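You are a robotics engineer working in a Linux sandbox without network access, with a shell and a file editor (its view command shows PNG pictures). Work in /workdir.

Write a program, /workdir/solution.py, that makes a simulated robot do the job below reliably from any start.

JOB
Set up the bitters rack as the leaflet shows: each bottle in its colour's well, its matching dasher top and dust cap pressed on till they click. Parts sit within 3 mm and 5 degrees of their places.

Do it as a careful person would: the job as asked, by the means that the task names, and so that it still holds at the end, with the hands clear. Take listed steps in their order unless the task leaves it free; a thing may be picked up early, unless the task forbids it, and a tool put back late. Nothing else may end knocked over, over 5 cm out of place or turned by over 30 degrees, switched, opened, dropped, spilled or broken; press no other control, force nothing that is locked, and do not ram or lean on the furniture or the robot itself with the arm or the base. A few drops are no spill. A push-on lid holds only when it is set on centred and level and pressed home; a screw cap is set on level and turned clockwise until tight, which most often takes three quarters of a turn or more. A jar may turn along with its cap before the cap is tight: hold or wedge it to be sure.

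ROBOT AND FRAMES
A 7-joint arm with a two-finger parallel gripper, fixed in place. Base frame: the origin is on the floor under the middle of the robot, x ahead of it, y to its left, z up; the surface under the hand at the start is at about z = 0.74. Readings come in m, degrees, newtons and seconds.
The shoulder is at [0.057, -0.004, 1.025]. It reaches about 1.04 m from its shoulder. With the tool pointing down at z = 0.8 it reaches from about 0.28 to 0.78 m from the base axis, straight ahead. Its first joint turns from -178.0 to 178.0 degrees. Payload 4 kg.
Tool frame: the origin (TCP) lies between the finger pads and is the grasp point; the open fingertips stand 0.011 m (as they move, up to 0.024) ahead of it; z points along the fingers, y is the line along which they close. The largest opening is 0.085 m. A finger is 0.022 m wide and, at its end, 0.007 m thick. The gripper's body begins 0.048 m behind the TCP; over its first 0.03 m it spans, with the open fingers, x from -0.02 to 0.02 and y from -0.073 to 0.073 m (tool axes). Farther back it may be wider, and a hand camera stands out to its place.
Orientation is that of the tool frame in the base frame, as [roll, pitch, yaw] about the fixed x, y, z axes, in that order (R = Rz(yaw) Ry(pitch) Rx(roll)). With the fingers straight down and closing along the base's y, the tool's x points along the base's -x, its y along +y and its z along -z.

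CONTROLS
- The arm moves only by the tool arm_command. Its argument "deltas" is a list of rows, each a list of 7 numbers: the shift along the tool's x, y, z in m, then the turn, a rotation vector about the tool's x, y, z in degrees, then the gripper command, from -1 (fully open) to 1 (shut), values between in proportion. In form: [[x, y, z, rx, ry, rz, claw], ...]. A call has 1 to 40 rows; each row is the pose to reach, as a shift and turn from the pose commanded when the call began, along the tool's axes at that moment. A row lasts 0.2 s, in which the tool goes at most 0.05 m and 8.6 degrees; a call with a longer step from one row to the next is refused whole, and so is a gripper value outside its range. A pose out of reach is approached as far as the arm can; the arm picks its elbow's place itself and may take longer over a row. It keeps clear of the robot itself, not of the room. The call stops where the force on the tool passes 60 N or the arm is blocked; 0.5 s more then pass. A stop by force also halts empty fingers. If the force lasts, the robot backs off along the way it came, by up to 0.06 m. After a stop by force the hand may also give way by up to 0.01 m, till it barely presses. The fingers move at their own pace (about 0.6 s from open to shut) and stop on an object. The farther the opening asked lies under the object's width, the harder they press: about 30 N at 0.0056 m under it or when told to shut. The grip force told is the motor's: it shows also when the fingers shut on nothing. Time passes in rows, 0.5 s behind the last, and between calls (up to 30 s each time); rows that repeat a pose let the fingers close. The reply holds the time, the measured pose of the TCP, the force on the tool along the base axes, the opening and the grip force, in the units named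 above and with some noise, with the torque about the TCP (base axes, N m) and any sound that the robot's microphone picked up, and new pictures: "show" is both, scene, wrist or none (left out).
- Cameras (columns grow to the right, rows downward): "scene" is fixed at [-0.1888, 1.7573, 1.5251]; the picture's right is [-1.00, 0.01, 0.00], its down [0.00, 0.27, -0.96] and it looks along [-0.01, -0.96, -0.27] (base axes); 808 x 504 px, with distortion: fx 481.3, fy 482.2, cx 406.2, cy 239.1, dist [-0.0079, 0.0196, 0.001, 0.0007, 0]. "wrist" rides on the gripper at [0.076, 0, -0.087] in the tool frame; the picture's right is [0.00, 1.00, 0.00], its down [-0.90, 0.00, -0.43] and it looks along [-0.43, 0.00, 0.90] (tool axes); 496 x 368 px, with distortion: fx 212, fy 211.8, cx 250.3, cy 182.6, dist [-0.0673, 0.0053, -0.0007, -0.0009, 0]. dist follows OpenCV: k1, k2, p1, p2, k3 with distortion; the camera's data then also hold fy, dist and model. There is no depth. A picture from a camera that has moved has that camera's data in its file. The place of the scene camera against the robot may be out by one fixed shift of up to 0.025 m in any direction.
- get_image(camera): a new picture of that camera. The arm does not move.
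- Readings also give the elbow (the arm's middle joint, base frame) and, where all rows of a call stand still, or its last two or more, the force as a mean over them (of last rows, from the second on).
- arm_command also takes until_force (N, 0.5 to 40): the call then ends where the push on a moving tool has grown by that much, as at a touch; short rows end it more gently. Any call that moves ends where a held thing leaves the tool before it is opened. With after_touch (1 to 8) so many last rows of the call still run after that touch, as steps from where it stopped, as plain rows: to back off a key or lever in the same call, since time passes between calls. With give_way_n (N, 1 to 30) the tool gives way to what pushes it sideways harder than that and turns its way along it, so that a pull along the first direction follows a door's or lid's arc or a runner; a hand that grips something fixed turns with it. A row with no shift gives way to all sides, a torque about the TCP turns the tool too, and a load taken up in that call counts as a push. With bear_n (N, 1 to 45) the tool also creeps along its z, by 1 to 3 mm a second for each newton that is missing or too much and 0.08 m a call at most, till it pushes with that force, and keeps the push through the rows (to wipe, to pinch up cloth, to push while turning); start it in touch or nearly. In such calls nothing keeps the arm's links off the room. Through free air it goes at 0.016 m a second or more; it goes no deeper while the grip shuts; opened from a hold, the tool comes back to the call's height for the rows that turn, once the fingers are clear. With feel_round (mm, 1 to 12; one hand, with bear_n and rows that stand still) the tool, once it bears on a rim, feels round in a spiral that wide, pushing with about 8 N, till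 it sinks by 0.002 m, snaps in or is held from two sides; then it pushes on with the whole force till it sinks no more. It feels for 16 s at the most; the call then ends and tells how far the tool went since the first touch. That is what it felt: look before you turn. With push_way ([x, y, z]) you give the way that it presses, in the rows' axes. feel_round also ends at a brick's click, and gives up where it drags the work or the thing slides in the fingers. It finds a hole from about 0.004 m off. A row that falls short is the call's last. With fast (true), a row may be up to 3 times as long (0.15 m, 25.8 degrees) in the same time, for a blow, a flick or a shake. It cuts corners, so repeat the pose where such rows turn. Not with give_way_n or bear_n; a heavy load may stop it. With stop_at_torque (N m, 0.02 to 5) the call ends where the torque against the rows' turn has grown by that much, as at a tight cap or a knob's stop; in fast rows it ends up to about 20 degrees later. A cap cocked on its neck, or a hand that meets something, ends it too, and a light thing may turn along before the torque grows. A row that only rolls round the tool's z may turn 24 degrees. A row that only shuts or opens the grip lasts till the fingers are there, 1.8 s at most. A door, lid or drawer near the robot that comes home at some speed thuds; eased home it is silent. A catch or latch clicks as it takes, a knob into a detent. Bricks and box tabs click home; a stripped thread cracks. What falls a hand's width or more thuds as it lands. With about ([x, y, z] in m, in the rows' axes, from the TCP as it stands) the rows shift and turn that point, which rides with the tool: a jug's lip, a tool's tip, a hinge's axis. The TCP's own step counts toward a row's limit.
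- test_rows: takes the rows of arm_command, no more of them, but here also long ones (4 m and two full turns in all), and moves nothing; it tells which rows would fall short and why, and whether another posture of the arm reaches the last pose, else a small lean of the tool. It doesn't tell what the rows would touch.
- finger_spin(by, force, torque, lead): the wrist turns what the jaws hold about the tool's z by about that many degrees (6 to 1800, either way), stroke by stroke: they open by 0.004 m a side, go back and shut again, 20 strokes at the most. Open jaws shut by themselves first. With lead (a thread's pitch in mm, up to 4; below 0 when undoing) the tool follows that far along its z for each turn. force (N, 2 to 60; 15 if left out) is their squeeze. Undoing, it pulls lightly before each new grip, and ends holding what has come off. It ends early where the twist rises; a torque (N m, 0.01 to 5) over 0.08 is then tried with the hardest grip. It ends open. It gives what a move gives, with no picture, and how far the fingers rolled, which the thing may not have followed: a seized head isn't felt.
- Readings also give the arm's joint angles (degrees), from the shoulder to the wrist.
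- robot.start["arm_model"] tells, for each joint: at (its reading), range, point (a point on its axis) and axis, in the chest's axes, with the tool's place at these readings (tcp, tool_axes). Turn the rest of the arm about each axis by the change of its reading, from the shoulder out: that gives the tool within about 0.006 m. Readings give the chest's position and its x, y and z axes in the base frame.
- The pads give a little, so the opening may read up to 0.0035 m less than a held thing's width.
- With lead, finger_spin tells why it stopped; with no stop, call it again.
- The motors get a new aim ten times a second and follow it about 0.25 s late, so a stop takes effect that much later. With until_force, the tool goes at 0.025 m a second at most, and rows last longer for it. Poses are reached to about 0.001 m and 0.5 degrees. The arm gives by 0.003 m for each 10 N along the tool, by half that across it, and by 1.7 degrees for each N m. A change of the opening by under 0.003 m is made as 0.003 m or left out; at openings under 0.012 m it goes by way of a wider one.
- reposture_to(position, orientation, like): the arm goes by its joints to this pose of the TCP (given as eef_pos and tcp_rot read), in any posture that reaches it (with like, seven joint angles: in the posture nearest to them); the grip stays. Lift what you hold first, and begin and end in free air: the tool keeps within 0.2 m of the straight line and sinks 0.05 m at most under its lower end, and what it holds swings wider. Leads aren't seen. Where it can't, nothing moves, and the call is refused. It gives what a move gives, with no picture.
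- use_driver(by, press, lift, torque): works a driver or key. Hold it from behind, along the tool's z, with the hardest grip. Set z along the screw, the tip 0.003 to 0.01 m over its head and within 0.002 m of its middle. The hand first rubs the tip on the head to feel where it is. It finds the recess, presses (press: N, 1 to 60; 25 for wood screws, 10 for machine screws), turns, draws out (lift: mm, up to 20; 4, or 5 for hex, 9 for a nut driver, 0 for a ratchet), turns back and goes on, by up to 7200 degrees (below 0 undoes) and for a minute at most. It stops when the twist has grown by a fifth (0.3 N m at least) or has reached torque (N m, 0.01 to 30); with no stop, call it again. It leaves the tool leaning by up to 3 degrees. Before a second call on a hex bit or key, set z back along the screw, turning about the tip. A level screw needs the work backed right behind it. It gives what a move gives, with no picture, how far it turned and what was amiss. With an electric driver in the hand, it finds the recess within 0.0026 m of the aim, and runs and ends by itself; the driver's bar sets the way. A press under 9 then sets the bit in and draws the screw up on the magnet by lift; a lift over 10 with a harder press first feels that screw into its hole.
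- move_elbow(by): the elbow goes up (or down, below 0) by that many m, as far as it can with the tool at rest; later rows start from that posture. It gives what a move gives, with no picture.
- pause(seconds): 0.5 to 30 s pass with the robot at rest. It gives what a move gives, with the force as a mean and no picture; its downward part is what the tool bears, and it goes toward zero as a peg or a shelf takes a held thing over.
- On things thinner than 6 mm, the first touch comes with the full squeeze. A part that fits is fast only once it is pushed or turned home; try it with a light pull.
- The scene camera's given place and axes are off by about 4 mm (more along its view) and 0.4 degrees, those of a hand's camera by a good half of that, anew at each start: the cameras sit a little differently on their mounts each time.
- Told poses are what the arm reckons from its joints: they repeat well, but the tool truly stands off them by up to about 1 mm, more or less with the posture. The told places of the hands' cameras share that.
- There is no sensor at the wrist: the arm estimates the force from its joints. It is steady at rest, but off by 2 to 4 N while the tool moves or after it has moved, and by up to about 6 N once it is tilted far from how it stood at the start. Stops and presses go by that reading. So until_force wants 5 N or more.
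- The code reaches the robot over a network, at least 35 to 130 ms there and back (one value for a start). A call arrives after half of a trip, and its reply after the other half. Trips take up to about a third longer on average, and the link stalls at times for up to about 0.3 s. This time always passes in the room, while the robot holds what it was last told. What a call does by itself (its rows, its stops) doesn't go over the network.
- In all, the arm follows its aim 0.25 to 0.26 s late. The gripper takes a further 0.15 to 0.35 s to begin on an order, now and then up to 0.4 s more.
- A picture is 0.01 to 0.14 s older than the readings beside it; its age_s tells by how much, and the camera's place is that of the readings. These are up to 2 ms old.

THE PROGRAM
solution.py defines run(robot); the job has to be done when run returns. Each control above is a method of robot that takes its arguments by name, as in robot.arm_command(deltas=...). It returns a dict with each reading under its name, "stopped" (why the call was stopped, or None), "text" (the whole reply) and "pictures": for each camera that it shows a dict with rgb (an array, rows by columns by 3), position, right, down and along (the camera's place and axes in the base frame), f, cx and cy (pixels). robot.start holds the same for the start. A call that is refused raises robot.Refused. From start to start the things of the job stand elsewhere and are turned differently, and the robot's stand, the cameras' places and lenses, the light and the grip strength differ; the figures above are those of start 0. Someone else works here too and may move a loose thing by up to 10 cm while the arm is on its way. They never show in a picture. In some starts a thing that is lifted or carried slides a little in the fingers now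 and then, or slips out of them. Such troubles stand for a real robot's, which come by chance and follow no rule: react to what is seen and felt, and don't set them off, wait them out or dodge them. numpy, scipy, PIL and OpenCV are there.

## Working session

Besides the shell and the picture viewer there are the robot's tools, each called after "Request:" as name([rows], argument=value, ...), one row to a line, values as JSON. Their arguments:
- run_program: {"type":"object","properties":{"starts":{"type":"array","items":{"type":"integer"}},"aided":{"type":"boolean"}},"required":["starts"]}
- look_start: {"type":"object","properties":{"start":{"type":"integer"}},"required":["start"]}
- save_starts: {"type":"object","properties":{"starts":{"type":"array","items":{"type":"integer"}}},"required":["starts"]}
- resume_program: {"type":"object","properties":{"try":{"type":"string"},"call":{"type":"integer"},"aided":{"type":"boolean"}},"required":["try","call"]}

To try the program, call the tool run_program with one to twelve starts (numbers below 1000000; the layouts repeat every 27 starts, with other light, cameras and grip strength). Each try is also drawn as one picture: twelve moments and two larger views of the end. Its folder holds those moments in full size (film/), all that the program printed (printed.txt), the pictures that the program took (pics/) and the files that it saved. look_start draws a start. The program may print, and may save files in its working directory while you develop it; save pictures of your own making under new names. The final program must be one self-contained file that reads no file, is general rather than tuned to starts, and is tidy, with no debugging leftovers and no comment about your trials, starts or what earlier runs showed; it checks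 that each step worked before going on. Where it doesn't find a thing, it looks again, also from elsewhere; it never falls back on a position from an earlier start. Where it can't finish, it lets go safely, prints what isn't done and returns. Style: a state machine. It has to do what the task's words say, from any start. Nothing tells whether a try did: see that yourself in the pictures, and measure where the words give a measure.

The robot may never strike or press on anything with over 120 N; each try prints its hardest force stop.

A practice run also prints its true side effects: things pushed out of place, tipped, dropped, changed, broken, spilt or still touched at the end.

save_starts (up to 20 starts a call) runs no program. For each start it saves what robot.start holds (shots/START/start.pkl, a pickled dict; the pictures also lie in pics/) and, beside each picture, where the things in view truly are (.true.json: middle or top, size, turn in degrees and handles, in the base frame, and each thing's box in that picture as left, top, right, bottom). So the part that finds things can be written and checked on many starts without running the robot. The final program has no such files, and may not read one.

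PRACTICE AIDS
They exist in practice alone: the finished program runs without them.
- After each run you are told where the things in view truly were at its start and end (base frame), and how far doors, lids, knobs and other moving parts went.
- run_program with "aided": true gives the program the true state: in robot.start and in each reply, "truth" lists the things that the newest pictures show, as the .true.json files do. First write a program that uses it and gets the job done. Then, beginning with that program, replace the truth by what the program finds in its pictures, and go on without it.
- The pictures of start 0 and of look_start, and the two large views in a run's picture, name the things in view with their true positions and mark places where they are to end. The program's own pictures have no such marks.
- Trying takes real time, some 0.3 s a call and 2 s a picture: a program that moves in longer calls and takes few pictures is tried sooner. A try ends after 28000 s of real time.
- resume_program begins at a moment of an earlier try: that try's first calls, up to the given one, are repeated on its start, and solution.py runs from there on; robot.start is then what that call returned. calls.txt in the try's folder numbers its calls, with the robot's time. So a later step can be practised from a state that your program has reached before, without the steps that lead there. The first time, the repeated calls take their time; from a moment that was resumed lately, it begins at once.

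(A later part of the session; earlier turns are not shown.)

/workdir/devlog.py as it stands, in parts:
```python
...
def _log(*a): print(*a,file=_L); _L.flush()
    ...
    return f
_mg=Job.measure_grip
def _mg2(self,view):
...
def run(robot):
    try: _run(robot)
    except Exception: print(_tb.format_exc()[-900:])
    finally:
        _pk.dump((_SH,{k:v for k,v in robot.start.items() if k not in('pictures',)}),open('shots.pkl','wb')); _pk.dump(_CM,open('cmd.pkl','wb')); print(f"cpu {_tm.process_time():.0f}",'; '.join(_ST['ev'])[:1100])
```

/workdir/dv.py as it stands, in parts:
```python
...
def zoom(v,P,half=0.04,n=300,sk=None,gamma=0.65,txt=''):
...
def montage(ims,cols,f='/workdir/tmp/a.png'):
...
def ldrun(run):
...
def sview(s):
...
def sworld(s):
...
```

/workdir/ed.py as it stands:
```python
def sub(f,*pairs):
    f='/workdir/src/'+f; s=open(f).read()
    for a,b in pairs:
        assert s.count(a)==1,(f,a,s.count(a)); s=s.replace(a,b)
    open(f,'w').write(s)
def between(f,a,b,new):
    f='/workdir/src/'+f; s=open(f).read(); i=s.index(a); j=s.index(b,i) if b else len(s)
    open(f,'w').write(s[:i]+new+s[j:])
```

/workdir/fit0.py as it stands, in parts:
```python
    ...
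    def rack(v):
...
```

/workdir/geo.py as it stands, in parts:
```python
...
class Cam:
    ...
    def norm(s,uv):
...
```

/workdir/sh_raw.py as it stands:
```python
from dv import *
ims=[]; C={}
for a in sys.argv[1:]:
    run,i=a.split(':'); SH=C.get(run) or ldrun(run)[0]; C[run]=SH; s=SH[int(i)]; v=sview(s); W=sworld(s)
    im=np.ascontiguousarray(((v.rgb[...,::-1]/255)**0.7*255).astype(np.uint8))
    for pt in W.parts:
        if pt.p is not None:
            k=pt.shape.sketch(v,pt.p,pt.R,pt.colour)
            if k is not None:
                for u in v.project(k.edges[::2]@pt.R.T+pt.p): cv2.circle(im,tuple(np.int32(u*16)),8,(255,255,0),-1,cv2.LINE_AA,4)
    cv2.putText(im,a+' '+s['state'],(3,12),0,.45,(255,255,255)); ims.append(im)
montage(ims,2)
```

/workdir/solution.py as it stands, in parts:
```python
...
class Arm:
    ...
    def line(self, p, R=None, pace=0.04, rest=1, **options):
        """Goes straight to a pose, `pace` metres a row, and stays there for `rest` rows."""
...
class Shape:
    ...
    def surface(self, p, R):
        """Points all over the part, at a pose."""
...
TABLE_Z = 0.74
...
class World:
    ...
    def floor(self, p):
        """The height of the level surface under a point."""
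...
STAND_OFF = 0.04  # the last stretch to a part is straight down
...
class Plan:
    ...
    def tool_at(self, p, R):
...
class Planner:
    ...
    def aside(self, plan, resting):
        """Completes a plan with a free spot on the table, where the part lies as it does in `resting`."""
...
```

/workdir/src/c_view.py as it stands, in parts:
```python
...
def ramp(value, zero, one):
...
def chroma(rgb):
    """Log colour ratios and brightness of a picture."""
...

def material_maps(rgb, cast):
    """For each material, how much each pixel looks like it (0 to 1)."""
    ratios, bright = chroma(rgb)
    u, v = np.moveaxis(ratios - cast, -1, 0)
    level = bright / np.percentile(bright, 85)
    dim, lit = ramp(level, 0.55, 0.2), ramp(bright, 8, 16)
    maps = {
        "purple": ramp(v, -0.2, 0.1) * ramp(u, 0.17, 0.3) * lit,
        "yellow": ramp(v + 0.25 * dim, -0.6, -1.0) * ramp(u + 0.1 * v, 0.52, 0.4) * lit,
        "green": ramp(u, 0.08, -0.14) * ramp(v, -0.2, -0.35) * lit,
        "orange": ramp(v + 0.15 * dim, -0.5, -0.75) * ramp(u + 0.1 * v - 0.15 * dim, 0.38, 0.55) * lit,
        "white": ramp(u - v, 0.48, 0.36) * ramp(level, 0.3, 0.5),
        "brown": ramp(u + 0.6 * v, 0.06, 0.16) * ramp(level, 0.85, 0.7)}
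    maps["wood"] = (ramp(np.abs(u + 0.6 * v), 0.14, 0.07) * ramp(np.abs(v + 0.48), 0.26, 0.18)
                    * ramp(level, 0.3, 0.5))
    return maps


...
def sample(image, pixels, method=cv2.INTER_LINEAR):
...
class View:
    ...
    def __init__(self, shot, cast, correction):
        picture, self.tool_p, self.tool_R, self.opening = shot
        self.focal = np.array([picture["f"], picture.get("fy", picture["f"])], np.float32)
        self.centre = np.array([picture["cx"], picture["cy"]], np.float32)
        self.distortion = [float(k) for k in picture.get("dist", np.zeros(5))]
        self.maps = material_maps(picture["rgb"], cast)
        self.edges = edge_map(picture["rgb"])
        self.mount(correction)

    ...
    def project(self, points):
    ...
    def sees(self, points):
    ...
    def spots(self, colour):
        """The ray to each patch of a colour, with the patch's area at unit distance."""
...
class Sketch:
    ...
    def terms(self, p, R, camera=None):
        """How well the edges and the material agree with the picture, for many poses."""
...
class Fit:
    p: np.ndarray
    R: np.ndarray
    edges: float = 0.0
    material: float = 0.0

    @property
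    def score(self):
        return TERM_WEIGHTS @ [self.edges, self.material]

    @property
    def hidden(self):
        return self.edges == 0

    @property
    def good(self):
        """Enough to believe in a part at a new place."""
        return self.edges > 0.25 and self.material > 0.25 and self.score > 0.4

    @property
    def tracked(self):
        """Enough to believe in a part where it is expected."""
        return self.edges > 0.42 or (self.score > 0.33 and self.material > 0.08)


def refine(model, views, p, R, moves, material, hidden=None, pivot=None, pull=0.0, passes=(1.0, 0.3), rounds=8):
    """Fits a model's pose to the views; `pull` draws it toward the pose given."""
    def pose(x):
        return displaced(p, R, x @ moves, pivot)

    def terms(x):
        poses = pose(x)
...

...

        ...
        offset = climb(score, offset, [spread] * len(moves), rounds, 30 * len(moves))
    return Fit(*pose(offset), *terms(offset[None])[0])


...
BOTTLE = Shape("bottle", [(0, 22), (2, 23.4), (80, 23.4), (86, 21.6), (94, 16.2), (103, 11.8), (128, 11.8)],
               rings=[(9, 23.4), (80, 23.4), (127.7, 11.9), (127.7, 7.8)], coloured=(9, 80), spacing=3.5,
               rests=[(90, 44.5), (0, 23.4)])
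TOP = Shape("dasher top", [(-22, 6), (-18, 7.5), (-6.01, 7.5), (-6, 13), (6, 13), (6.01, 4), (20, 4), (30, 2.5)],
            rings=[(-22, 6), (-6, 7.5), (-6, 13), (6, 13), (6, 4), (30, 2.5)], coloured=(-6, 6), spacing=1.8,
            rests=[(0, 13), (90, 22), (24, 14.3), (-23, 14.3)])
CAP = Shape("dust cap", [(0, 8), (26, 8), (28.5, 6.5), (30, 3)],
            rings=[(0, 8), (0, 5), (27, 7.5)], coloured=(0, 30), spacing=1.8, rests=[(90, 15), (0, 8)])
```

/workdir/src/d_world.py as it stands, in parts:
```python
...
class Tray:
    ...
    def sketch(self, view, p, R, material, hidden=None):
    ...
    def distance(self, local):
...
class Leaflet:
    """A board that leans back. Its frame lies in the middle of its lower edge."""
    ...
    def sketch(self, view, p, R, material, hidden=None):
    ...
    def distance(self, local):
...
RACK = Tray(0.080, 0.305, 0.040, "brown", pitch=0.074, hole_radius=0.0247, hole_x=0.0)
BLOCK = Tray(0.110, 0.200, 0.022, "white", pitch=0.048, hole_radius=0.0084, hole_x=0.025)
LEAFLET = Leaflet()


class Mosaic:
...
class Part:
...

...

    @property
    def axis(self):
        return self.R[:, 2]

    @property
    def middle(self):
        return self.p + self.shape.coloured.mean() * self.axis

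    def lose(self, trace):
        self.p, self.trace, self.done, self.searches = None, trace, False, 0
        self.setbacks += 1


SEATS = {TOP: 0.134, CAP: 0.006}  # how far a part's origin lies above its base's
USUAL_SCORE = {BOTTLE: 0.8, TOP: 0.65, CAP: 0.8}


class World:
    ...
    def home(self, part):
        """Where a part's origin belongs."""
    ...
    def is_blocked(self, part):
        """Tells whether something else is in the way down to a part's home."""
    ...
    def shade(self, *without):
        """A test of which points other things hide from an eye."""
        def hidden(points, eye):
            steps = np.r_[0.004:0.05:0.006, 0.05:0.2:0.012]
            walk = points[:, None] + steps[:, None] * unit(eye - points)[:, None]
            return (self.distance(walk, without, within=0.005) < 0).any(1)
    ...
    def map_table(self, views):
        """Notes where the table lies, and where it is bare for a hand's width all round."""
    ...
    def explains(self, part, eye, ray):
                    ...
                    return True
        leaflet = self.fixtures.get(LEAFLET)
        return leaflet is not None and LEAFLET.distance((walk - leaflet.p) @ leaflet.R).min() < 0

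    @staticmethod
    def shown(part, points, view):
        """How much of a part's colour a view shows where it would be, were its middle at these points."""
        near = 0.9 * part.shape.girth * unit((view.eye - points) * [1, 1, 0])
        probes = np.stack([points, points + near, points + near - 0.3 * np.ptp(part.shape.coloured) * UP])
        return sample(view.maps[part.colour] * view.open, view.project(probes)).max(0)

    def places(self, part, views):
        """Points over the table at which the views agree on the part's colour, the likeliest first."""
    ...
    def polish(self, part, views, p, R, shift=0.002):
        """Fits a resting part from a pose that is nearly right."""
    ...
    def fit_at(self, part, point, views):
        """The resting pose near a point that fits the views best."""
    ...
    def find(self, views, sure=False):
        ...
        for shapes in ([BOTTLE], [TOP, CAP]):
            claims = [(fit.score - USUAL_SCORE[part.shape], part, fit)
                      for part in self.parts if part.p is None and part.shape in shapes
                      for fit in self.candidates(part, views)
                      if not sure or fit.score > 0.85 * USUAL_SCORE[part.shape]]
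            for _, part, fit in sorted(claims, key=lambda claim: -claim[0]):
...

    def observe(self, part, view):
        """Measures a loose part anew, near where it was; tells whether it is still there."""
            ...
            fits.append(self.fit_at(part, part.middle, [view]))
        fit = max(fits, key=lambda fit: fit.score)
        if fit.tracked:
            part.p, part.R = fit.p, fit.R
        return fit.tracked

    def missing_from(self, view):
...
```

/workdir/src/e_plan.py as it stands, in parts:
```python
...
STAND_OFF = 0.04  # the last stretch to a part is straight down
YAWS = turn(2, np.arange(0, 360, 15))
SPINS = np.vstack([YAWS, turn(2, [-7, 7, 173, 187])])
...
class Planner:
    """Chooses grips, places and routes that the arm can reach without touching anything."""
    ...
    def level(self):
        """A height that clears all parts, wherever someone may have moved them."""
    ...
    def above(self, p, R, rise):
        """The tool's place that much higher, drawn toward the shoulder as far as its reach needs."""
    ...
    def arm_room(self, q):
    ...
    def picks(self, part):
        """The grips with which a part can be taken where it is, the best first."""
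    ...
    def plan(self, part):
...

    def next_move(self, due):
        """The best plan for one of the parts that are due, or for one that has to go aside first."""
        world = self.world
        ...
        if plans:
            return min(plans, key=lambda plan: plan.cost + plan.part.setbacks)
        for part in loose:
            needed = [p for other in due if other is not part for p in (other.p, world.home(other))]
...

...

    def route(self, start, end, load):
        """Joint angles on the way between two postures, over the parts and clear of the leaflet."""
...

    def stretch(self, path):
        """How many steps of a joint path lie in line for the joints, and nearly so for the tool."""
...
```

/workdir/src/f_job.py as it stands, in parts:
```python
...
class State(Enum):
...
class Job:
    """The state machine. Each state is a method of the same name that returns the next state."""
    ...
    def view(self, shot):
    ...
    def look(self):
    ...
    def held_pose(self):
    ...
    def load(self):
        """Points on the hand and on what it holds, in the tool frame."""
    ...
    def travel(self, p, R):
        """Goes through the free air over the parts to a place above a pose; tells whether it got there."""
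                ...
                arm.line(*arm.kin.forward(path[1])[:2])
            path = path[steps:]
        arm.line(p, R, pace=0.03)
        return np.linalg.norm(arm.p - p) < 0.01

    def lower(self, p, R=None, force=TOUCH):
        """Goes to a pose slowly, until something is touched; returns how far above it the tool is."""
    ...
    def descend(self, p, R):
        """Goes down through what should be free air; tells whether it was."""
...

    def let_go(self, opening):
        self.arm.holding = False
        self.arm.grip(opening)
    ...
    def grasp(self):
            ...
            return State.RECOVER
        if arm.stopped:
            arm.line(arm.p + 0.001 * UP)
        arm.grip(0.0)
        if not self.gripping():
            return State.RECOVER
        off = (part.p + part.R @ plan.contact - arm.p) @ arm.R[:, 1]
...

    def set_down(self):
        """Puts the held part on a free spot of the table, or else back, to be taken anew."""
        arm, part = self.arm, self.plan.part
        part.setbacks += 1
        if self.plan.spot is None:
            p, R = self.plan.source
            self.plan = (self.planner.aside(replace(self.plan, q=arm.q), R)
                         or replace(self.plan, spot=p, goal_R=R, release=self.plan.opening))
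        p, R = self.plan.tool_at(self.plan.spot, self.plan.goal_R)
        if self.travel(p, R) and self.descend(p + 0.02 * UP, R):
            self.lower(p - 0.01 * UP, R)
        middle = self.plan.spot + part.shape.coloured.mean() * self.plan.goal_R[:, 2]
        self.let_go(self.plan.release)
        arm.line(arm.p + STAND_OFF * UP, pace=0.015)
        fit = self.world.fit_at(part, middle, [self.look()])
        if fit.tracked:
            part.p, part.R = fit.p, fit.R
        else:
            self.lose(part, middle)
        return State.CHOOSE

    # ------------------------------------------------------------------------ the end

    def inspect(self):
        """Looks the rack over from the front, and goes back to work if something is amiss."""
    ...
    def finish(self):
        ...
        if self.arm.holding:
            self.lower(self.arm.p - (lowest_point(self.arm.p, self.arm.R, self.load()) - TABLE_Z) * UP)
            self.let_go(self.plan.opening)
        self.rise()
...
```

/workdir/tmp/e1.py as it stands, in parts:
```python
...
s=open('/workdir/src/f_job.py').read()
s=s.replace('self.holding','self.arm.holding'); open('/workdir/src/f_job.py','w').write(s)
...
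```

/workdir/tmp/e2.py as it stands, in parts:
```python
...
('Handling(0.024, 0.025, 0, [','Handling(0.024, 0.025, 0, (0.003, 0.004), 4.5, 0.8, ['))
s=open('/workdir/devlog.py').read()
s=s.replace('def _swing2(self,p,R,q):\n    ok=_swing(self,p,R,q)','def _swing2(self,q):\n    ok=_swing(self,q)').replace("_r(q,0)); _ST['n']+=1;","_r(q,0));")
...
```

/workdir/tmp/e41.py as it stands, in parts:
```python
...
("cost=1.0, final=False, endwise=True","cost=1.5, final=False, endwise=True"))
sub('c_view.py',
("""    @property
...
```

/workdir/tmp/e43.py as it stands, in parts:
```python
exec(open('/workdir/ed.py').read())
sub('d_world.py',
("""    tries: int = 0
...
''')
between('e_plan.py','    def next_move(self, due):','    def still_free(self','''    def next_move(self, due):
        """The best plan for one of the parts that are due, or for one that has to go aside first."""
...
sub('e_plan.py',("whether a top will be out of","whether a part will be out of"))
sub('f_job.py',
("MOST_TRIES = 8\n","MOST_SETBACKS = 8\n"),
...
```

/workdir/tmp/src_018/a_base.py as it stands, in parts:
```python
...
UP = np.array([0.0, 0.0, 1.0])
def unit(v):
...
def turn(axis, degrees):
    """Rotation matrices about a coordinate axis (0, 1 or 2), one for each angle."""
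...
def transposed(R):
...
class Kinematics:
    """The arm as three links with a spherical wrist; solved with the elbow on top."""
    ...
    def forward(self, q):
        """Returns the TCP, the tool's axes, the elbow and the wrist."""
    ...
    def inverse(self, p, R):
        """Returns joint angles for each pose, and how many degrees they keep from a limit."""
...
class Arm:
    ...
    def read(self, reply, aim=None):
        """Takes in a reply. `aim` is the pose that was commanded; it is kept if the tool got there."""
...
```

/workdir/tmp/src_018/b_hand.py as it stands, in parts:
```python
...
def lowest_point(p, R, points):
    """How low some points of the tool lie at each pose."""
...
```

View /workdir/tmp/a.png

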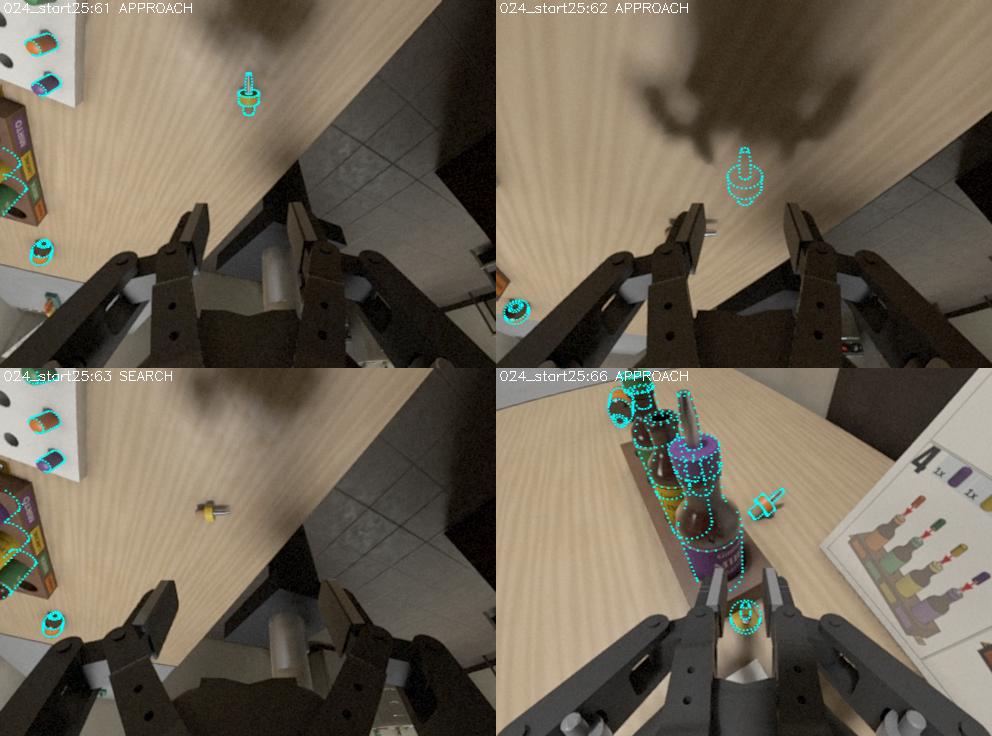

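```bash
cd /workdir; cat > t37.py <<'E'
from dv import *
SH,start=ldrun('024_start25'); s=SH[63]; W=sworld(s); v=sview(s); pt=W.parts[4]
W.map_table([sview(x) for x in SH if x['state']=='SURVEY'])
print(pt,pt.p,W.fixtures[RACK].p,W.fixtures[RACK].R[:,0],[t for t in s['truth'] if t['name']=='dasher top'])
print([(r.round(2),round(a*212*212)) for r,a in v.spots('yellow')])
ims=[]
for p in W.places(pt,[v]):
    f=W.fit_at(pt,p,[v]); k=pt.shape.sketch(v,f.p,f.R,pt.colour,W.shade(pt)); print(p,f.p,f.R[:,2],f.edges,f.material,f.score,k and k.seen)
    ims+=[zoom(v,p,0.05,240),zoom(v,p,0.05,240,[(k,f.p,f.R)])]
for i in (64,66,69,70): ims.append(zoom(sview(SH[i]),[0.676,-0.206,0.755],0.05,240))
montage(ims,4)
E
python3 t37.py
```

```text
yellow dasher top None [ 0.6778 -0.041   0.78  ] [1.     0.0031 0.    ] [{'name': 'dasher top', 'centre': [0.778, -0.091, 0.755], 'size': [0.026, 0.026, 0.052], 'yaw': -149.0, 'tilt': 67, 'foot_top_z': [0.731, 0.78]}, {'name': 'dasher top', 'centre': [0.68, -0.003, 0.888], 'size': [0.026, 0.026, 0.052], 'yaw': 122.0, 'tilt': 0, 'foot_top_z': [0.862, 0.914]}, {'name': 'dasher top', 'centre': [0.375, -0.268, 0.753], 'size': [0.026, 0.026, 0.052], 'yaw': 119.0, 'tilt': 90, 'foot_top_z': [0.737, 0.769]}]
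[(array([ 0.94,  0.95, -1.01]), 77), (array([-0.1 ,  0.61, -0.83]), 135), (array([ 0.65,  1.09, -0.75]), 338), (array([ 0.78,  1.2 , -0.71]), 426)]
[ 0.6644 -0.2101  0.753 ] [ 0.6742 -0.2062  0.7543] [-0.2978 -0.8637  0.4067] 0.4269137465315339 0.7361640898569025 0.6477629734886047 [0.2855 0.3178]
[ 0.3812 -0.2651  0.753 ] [ 0.3798 -0.2641  0.753 ] [-0.9118 -0.4107  0.    ] 0.3458386414027871 0.78291709041306 0.5807137685267051 [1.     0.9485]
```

View /workdir/tmp/a.png

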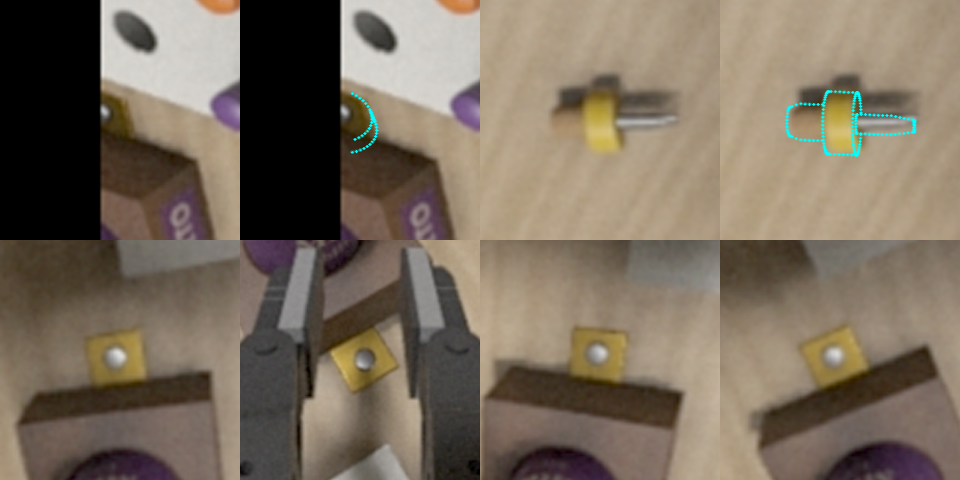

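```bash
cd /workdir; grep -n "^  shot\|^  LOSE orange bottle\|^  plan orange bottle" runs/024_start5/log.txt | grep -B1 -A1 "orange" | sed 's/^[0-9]*. *//' | tr '\n' '|'; cat > t38.py <<'E'
from dv import *
for run,i,k in (('024_start5',int(sys.argv[1]),9),):
    SH,start=ldrun(run); s=SH[i]; W=sworld(s); W.map_table([sview(x) for x in SH if x['state']=='SURVEY']); P=Planner(Kinematics(start),W)
    for pt in W.parts[::3]: print(pt,pt.p,None if pt.p is None else pt.axis,pt.done,W.home(pt),W.is_blocked(pt))
    print(P.level(),W.fixtures[RACK].p); pt=W.parts[k]
    if pt.p is not None: print(len(P.picks(pt)),P.plan(pt) is not None)
E
python3 t38.py 62
```

```text
shot 51|LOSE orange bottle [0.86, 0.202, 0.74]|shot 52|-|shot 62|LOSE orange bottle [0.86, 0.202, 0.74]|shot 63|-|shot 65|LOSE orange bottle [0.86, 0.203, 0.74]|shot 66|LOSE orange bottle [0.86, 0.203, 0.74]|shot 67|purple bottle [0.5916 0.0611 0.7634] [-0.1221  0.9925  0.    ] False [ 0.6813 -0.0987  0.75  ] False
yellow bottle [ 0.6813 -0.0269  0.75  ] [0. 0. 1.] True [ 0.6803 -0.0247  0.75  ] False
green bottle [0.6794 0.0496 0.75  ] [0. 0. 1.] True [0.6794 0.0493 0.75  ] False
orange bottle [0.8604 0.2022 0.74  ] [0. 0. 1.] False [0.6785 0.1233 0.75  ] True
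0.9164 [0.6799 0.0123 0.78  ]
61 True
```

```bash
cd /workdir; cat > t38.py <<'E'
from dv import *
SH,start=ldrun('024_start5'); s=SH[51]; W=sworld(s); v=sview(s); pt=W.parts[9]
k=pt.shape.sketch(v,pt.p,pt.R,pt.colour,W.shade(pt)); print(k.seen,k.terms(pt.p[None],pt.R[None]),np.linalg.norm(pt.middle-v.eye),v.project(pt.middle[None]))
f=W.polish(pt,[v],pt.p,pt.R); print(f.edges,f.material)
a=zoom(v,pt.middle,0.12,300); v2=copy.copy(v); v2.rgb=np.uint8(np.dstack([v.maps['orange'],v.maps['yellow'],v.open*.3])*255)
montage([a,zoom(v,pt.middle,0.12,300,[(k,pt.p,pt.R)]),zoom(v2,pt.middle,0.12,300)],3)
E
python3 t38.py
```

```text
[0.6027 0.7556] [[0.0622 0.    ]] 0.36423226649912294 [[ 33.8306 182.939 ]]
0.10369960915414293 0.0
```

View /workdir/tmp/a.png

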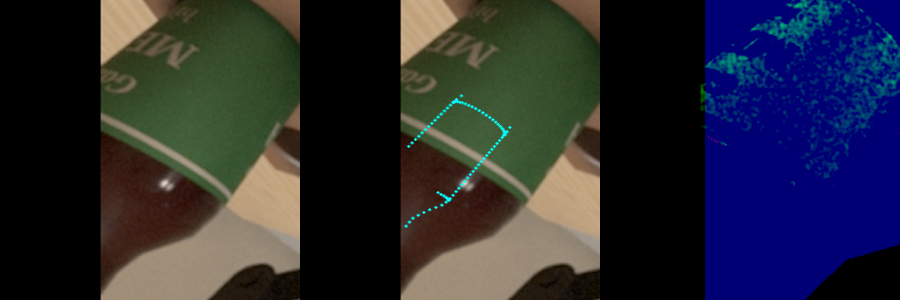

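```bash
cd /workdir; cat > t39.py <<'E'
from dv import *
D=[]
for run in sorted(glob.glob('runs/02[0-4]_*')+glob.glob('runs/01[5-9]_*')):
    try: SH,_=ldrun(run[5:])
    except Exception as e: continue
    for i,s in enumerate(SH):
        if s['state']=='APPROACH' and s['plan'] and s['plan'][0]%3==2:
            p,R,_=s['parts'][s['plan'][0]]
            if p is not None and abs(R[2,2])<0.5: D.append((run[5:],i,s))
pickle.dump(D,open('tmp/lycap.pkl','wb')); print(len(D))
ims=[]
for k,(run,i,s) in enumerate(D[:48]):
    W=sworld(s); v=sview(s); pt=W.parts[s['plan'][0]]
    a=W.polish(pt,[v],pt.p,pt.R); pt.p,pt.R=a.p,a.R
    sight=unit(v.eye-pt.middle); facing=sight@pt.axis; out=np.sign(facing)*pt.axis
    br=chroma(v.rgb)[1]
    end=sample(br,v.project(pt.middle+np.linspace(0.012,0.016,5)[:,None]*out)).min()
    body=np.median(sample(br,v.project(pt.middle+0.008*UP+np.linspace(0,0.01,5)[:,None]*out)))
    d=np.linalg.norm(v.eye-pt.middle)
    ims.append(zoom(v,pt.middle,0.024,140,txt=f"{k} f{abs(facing):.2f} r{end/body:.2f}"))
montage(ims,8)
E
python3 t39.py
```

```text
43
```

View /workdir/tmp/a.png

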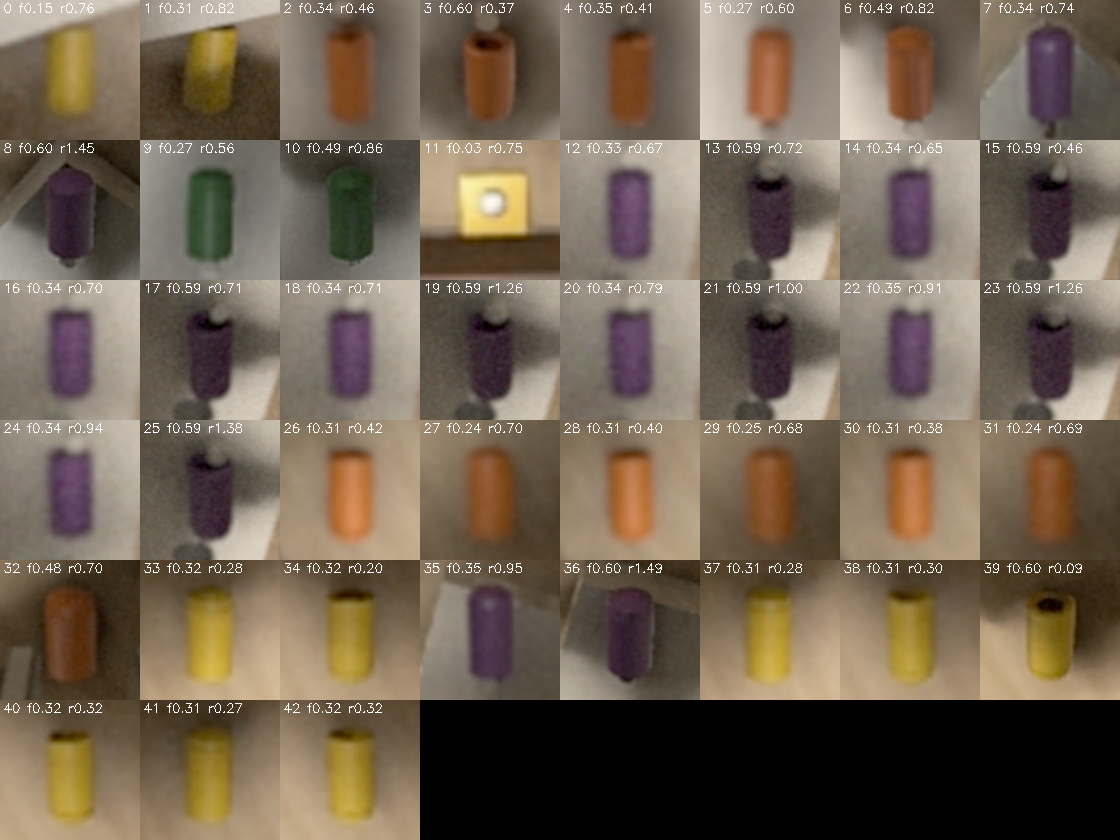

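```bash
cd /workdir; cp -r src tmp/src_024; cat > tmp/e44.py <<'E'
exec(open('ed.py').read())
sub('c_view.py',
('''        self.maps = material_maps(picture["rgb"], cast)
''','''        ratios, self.brightness = chroma(picture["rgb"])
        self.maps = material_maps(ratios - cast, self.brightness)
'''),
('''def material_maps(rgb, cast):
    """For each material, how much each pixel looks like it (0 to 1)."""
    ratios, bright = chroma(rgb)
    u, v = np.moveaxis(ratios - cast, -1, 0)
''','''def material_maps(ratios, bright):
    """For each material, how much each pixel looks like it (0 to 1)."""
    u, v = np.moveaxis(ratios, -1, 0)
'''),
('''    material: float = 0.0

''','''    material: float = 0.0
    seen: float = 0.0  # the share of its edges that the best view shows

'''),
('''    return Fit(*pose(offset), *terms(offset[None])[0])''','''    return Fit(*pose(offset), *terms(offset[None])[0], max(s.seen[0] for s in sketches))'''))
sub('d_world.py',
('''            steps = np.r_[0.004:0.05:0.006, 0.05:0.2:0.012]
''','''            steps = np.r_[0.004:0.05:0.006, 0.05:np.linalg.norm(eye - points[0]):0.012]
'''),
('''LEAFLET = Leaflet()
''','''LEAFLET = Leaflet()
RACK_TABS = np.array([[0, -0.165], [0, 0.165]])  # of brass, on the table at its ends
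'''),
('''        leaflet = self.fixtures.get(LEAFLET)
''','''        rack, leaflet = self.fixtures[RACK], self.fixtures.get(LEAFLET)
        from_tabs = np.linalg.norm(((walk[-1] - rack.p) @ rack.R)[:2] - RACK_TABS, axis=1)
        if part.colour == "yellow" and from_tabs.min() < 0.013:
            return True
'''),
('''USUAL_SCORE = {BOTTLE: 0.8, TOP: 0.65, CAP: 0.8}
''','''USUAL_SCORE = {BOTTLE: 0.8, TOP: 0.65, CAP: 0.8}
LOOKS_ALIKE = {BOTTLE: 0.12, TOP: 0.02, CAP: 0.3}  # by how much a part may fit better the wrong way round
'''),
('''            claims = [(fit.score - USUAL_SCORE[part.shape], part, fit)
''','''            claims = [(fit.score - USUAL_SCORE[part.shape] - 0.2 * ramp(fit.seen, 0.6, 0.2), part, fit)
'''),
('''                      if not sure or fit.score > 0.85 * USUAL_SCORE[part.shape]]''',
 '''                      if not sure or (fit.score > 0.85 * USUAL_SCORE[part.shape] and fit.seen > 0.5)]'''),
('''        fit = max(fits, key=lambda fit: fit.score)
        if fit.tracked:
            part.p, part.R = fit.p, fit.R
        return fit.tracked
''','''        fit = max(fits, key=lambda fit: fit.score - LOOKS_ALIKE[part.shape] * (fit.R[:, 2] @ part.axis < -0.5))
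        if fit.tracked:
            part.p, part.R = fit.p, fit.R
            if part.shape is CAP and part.lying:
                self.tell_ends(part, view)
        return fit.tracked

    def tell_ends(self, cap, view):
        """Sets a lying cap the right way round, if the view shows whether its near end is closed."""
        facing = unit(view.eye - cap.middle) @ cap.axis
        out = np.sign(facing) * cap.axis
        end = cap.middle + np.linspace(0.012, 0.015, 4)[:, None] * out
        side = cap.middle + CAP.girth * UP + np.linspace(0, 0.01, 5)[:, None] * out
        if abs(facing) > 0.42 and view.sees(end).all() and not self.shade(cap)(end, view.eye).any():
            glow = view.brightness * view.maps[cap.colour]
            closed = sample(glow, view.project(end)).min() > 0.5 * np.median(sample(glow, view.project(side)))
            if closed != (facing > 0):
                cap.reverse()
'''),
('''    def lose(self, trace):
''','''    @property
    def lying(self):
        return self.axis[2] < 0.7

    def reverse(self):
        """Swaps its ends."""
        self.p, self.R = 2 * self.middle - self.p, self.R @ turn(0, 180)

    def lose(self, trace):
'''))
E
python3 -c "exec(open('tmp/e44.py').read())"; cat > t39.py <<'E'
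from dv import *
D=pickle.load(open('tmp/lycap.pkl','rb'))
for k,(run,i,s) in enumerate(D):
    W=sworld(s); v=sview(s); pt=W.parts[s['plan'][0]]; out=[]
    for rev in (0,1):
        pt.p,pt.R,_=s['parts'][s['plan'][0]]
        if rev: pt.reverse()
        f0=unit(v.eye-pt.middle)@pt.axis
        ok=W.observe(pt,v); facing=unit(v.eye-pt.middle)@pt.axis; o=np.sign(facing)*pt.axis
        glow=v.brightness*v.maps[pt.colour]
        r=sample(glow,v.project(pt.middle+np.linspace(0.012,0.015,4)[:,None]*o)).min()/np.median(sample(glow,v.project(pt.middle+0.008*UP+np.linspace(0,0.01,5)[:,None]*o)))
        out.append(f"{'C' if f0>0 else 'O'}>{'C' if facing>0 else 'O'} {r:.2f}")
    if abs(facing)>0.42 or out[0][0]!=out[0][2] or out[1][0]!=out[1][2]: print(k,ok,round(abs(facing),2),out)
E
python3 t39.py
```

```text
3 True 0.61 ['C>O 0.00', 'O>O 0.15']
6 True 0.5 ['C>C 1.75', 'O>C 2.79']
8 True 0.62 ['C>C 1.47', 'O>C 1.72']
10 True 0.51 ['C>C 0.86', 'O>C 1.07']
13 True 0.61 ['C>O 0.00', 'O>O 0.00']
15 True 0.61 ['C>O 0.00', 'O>O 0.00']
17 True 0.61 ['C>O 0.00', 'O>O 0.00']
19 True 0.61 ['C>O 0.00', 'O>O 0.00']
21 True 0.61 ['C>O 0.00', 'O>O 0.00']
23 True 0.61 ['C>O 0.00', 'O>O 0.00']
25 True 0.6 ['C>O 0.00', 'O>O 0.01']
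32 True 0.5 ['C>O 0.43', 'O>C 1.06']
36 True 0.61 ['C>C 1.50', 'O>C 1.67']
39 True 0.61 ['C>O 0.00', 'O>O 0.00']
```

```bash
cd /workdir; cat > tmp/e45.py <<'E'
exec(open('ed.py').read())
sub('d_world.py',('.min() > 0.5 * np.median(sample(glow','.min() > 0.3 * np.median(sample(glow'))
between('e_plan.py','    def route(self','    def stretch(','''    def raised(self, q, rise):
        p, R = self.kin.forward(q)[:2]
        return self.kin.inverse(self.above(p, R, rise), R)[0]

    def route(self, start, end, load):
        """Joint angles on the way between two postures, over the parts and clear of the leaflet."""
        routes = []
        for rise, (lift, bend) in itertools.product((0, 0.04, 0.09, 0.15), ARCHES):
            first, last = (self.raised(q, rise) if rise else q for q in (start, end))
            via = (first + last) / 2
            via += [0, lift, 0, bend, 0, -(lift + bend) * np.cos(np.radians(via[4])), 0]
            stops = [start, *np.clip([first, via, last], self.kin.low + 2, self.kin.high - 2), end]
            counts = (2, 12, 12, 2) if rise else (0, 12, 12, 0)
            path = np.vstack([np.linspace(a, b, n, endpoint=False) for a, b, n in zip(stops, stops[1:], counts)] + [end])
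            p, R = self.kin.forward(path)[:2]
            low = lowest_point(p, R, load)
            sag = low.min() - min(self.level(), low[0], low[-1]) + 0.008
            room = min(self.world.distance(p[:, None] + load @ transposed(R)).min(), self.arm_room(path).min())
            routes.append((min(sag, room - 0.012, 0), path))
            if routes[-1][0] == 0:
                break
        return max(routes, key=lambda route: route[0])[1]

''')
sub('e_plan.py',
('''YAWS = turn''','''ARCHES = ((0, 0), (0, -8), (-10, 5), (0, -16), (-20, 15), (-10, -12), (-30, 25), (0, -30))  # shoulder and elbow
YAWS = turn'''),
('''            return min(plans, key=lambda plan: plan.cost + plan.part.setbacks)
''','''            return min(plans, key=self.rank)
'''),
('''    def next_move(self, due):
''','''    @staticmethod
    def rank(plan):
        """A fallen bottle goes first, as others in the rack would hem it in; else the easiest move does."""
        fallen = plan.part.shape is BOTTLE and plan.part.lying and plan.part.setbacks < 4
        return not fallen, plan.cost + plan.part.setbacks

    def next_move(self, due):
'''))
E
python3 -c "exec(open('tmp/e45.py').read())"; python3 t34.py | tail -34 | cut -c1-90 | awk 'NR%2==1'; grep -n "^  shot\|^  LOSE yellow bottle" runs/024_start7/log.txt | grep -B1 "yellow" | sed 's/^[0-9]*. *//' | tr '\n' '|'
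```

```text
orange dasher top [0.628 0.022 0.884] True
0.9390000000000001
1 [-43.  52.  -4. 127.  55. -93.   3.] [ 0.619 -0.136  1.005] 0.956 0.06
3 [-39.  47.   0. 126.  51. -87.   4.] [ 0.633 -0.152  1.012] 0.965 0.06
5 [-38.  43.   0. 122.  47. -72.  15.] [ 0.653 -0.194  0.988] 0.95 0.05
7 [-38.  39.   0. 119.  43. -56.  27.] [ 0.66  -0.242  0.976] 0.941 0.028
9 [-37.  34.   0. 116.  38. -41.  38.] [ 0.654 -0.289  0.973] 0.938 0.055
11 [-36.  30.   0. 112.  34. -25.  50.] [ 0.635 -0.33   0.979] 0.943 0.06
13 [-35.  26.   0. 109.  29. -10.  61.] [ 0.606 -0.359  0.991] 0.956 0.06
15 [-35.  26.   0. 103.  25.   5.  73.] [ 0.587 -0.381  0.993] 0.957 0.06
17 [-34.  28.   0.  95.  21.  19.  84.] [ 0.581 -0.396  0.983] 0.947 0.06
19 [-33.  31.   0.  87.  16.  33.  96.] [ 0.575 -0.396  0.977] 0.942 0.06
21 [-33.  33.   0.  78.  12.  47. 107.] [ 0.569 -0.382  0.974] 0.943 0.06
23 [-32.  36.   0.  70.   7.  61. 119.] [ 0.564 -0.356  0.978] 0.95 0.06
25 [-31.  39.   0.  62.   3.  75. 130.] [ 0.559 -0.322  0.989] 0.964 0.06
27 [-32.  40.  -1.  60.   1.  79. 135.] [ 0.556 -0.303  0.977] 0.954 0.06
2
shot 19|LOSE yellow bottle [0.402, -0.152, 1.045]|-|shot 28|LOSE yellow bottle [0.551, -0.157, 0.763]|-|shot 31|LOSE yellow bottle [0.551, -0.157, 0.763]|shot 32|LOSE yellow bottle [0.552, -0.158, 0.763]|
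```

```bash
cd /workdir; cat > t38.py <<'E'
from dv import *
SH,start=ldrun('024_start7'); s=SH[28]; W=sworld(s); W.map_table([sview(x) for x in SH if x['state']=='SURVEY']); P=Planner(Kinematics(start),W)
for pt in W.parts[::3]: print(pt,pt.p,None if pt.p is None else pt.axis,pt.done)
print({type(m).__name__:(f.p,f.R[:,0]) for m,f in W.fixtures.items()})
pickle.dump((s,start,W.bare,W.table),open('tmp/w247.pkl','wb'))
pt=W.parts[3]; print(len(P.picks(pt)))
E
python3 t38.py; python3 sh_raw.py 024_start7:31 024_start7:32
```

```text
purple bottle [ 0.6285 -0.2512  0.75  ] [0. 0. 1.] True
yellow bottle [ 0.5513 -0.1567  0.7634] [0.1912 0.9816 0.    ] False
green bottle [ 0.6309 -0.1032  0.75  ] [0. 0. 1.] True
orange bottle [ 0.6289 -0.0278  0.75  ] [0. 0. 1.] False
{'Tray': (array([ 0.6025, -0.4923,  0.762 ]), array([ 0.9831, -0.1828,  0.    ])), 'Leaflet': (array([ 0.7668, -0.4934,  0.74  ]), array([ 0.9954, -0.0955,  0.    ]))}
0
```

View /workdir/tmp/a.png

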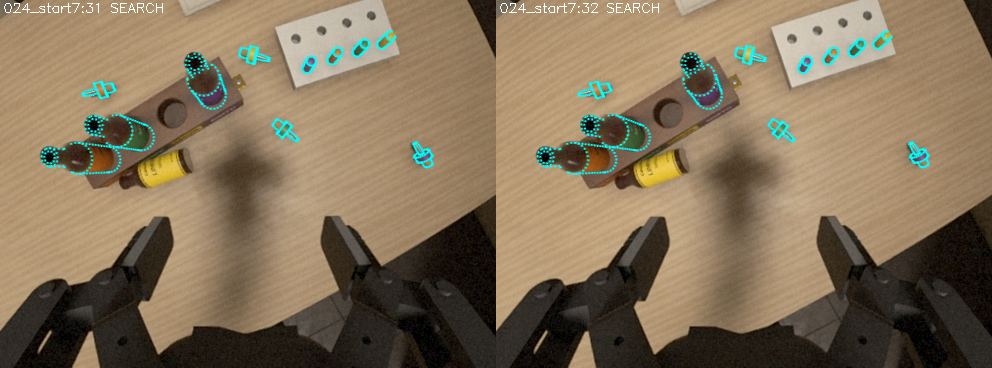

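```bash
cd /workdir; cat > tmp/e46.py <<'E'
exec(open('ed.py').read())
between('f_job.py','    def set_down(self):','    # ------------------------------------------------------------------------ the end','''    def set_down(self):
        """Puts the held part on a free spot of the table, or else back, to be taken anew."""
        arm, world, part = self.arm, self.world, self.plan.part
        part.setbacks += 1
        for _ in range(3):
            if self.plan.spot is None:
                p, R = self.plan.source
                self.plan = (self.planner.aside(replace(self.plan, q=arm.q), R)
                             or replace(self.plan, spot=p, goal_R=R, release=self.plan.opening))
            p, R = self.plan.tool_at(self.plan.spot, self.plan.goal_R)
            if self.travel(p, R) and self.descend(p + 0.02 * UP, R):
                break
            world.bare = world.bare[np.linalg.norm(world.bare - self.plan.spot, axis=1) > 0.08]
            self.plan.spot = None
        self.touch_down()
        p, R = self.held_pose()[0], self.plan.goal_R
        part.p, part.R = p + (world.floor(p) - part.shape.surface(p, R)[:, 2].min()) * UP, R
        self.let_go(self.plan.release)
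        arm.line(arm.p + STAND_OFF * UP, pace=0.015)
        if not world.observe(part, self.look()):
            self.lose(part, part.p)
        return State.CHOOSE

''')
sub('f_job.py',
('''    def let_go(self, opening):
''','''    def touch_down(self):
        """Goes straight down until what the hand holds rests on something."""
        arm = self.arm
        self.lower(arm.p - (lowest_point(arm.p, arm.R, self.load()) - TABLE_Z + 0.01) * UP)

    def let_go(self, opening):
'''),
('''            self.lower(self.arm.p - (lowest_point(self.arm.p, self.arm.R, self.load()) - TABLE_Z) * UP)
''','''            self.touch_down()
'''),
('''            path = path[steps:]
''','''            if arm.stopped:
                self.rise()
                return False
            path = path[steps:]
'''))
s=open('devlog.py').read()
s=s.replace("_mg=Job.measure_grip","""_rt=Planner.route
def _rt2(self,start,end,load):
    path=_rt(self,start,end,load); p,R=self.kin.forward(path)[:2]; low=lowest_point(p,R,load)
    sag=low.min()-min(self.level(),low[0],low[-1]); room=min(self.world.distance(p[:,None]+load@transposed(R)).min(),self.arm_room(path).min())
    _log(f"  route n{len(path)} sag {sag:.3f} room {room:.3f}")
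    if sag<-0.0081 or room<0.0119: _ST['ev'].append(f"tight{sag:.3f}/{room:.3f}@{_ST['n']}")
    return path
Planner.route=_rt2
_mg=Job.measure_grip""")
s=s.replace("""print(f"cpu {_tm.process_time():.0f}",'; '.join(_ST['ev'])[:1100])""","""_log('EVENTS',_ST['ev']); print(f"cpu {_tm.process_time():.0f}",'; '.join(e for e in _ST['ev'] if not any(k in e for k in ('thud','RECOVER','>SEARCH'))).replace(' dasher top','T').replace(' dust cap','C').replace(' bottle','B')[:600])""")
open('devlog.py','w').write(s)
E
python3 -c "exec(open('tmp/e46.py').read())"; cat src/*.py devlog.py stress.py > solution.py; python3 -c "import ast;ast.parse(open('solution.py').read())"
```

```text
(no output)
```

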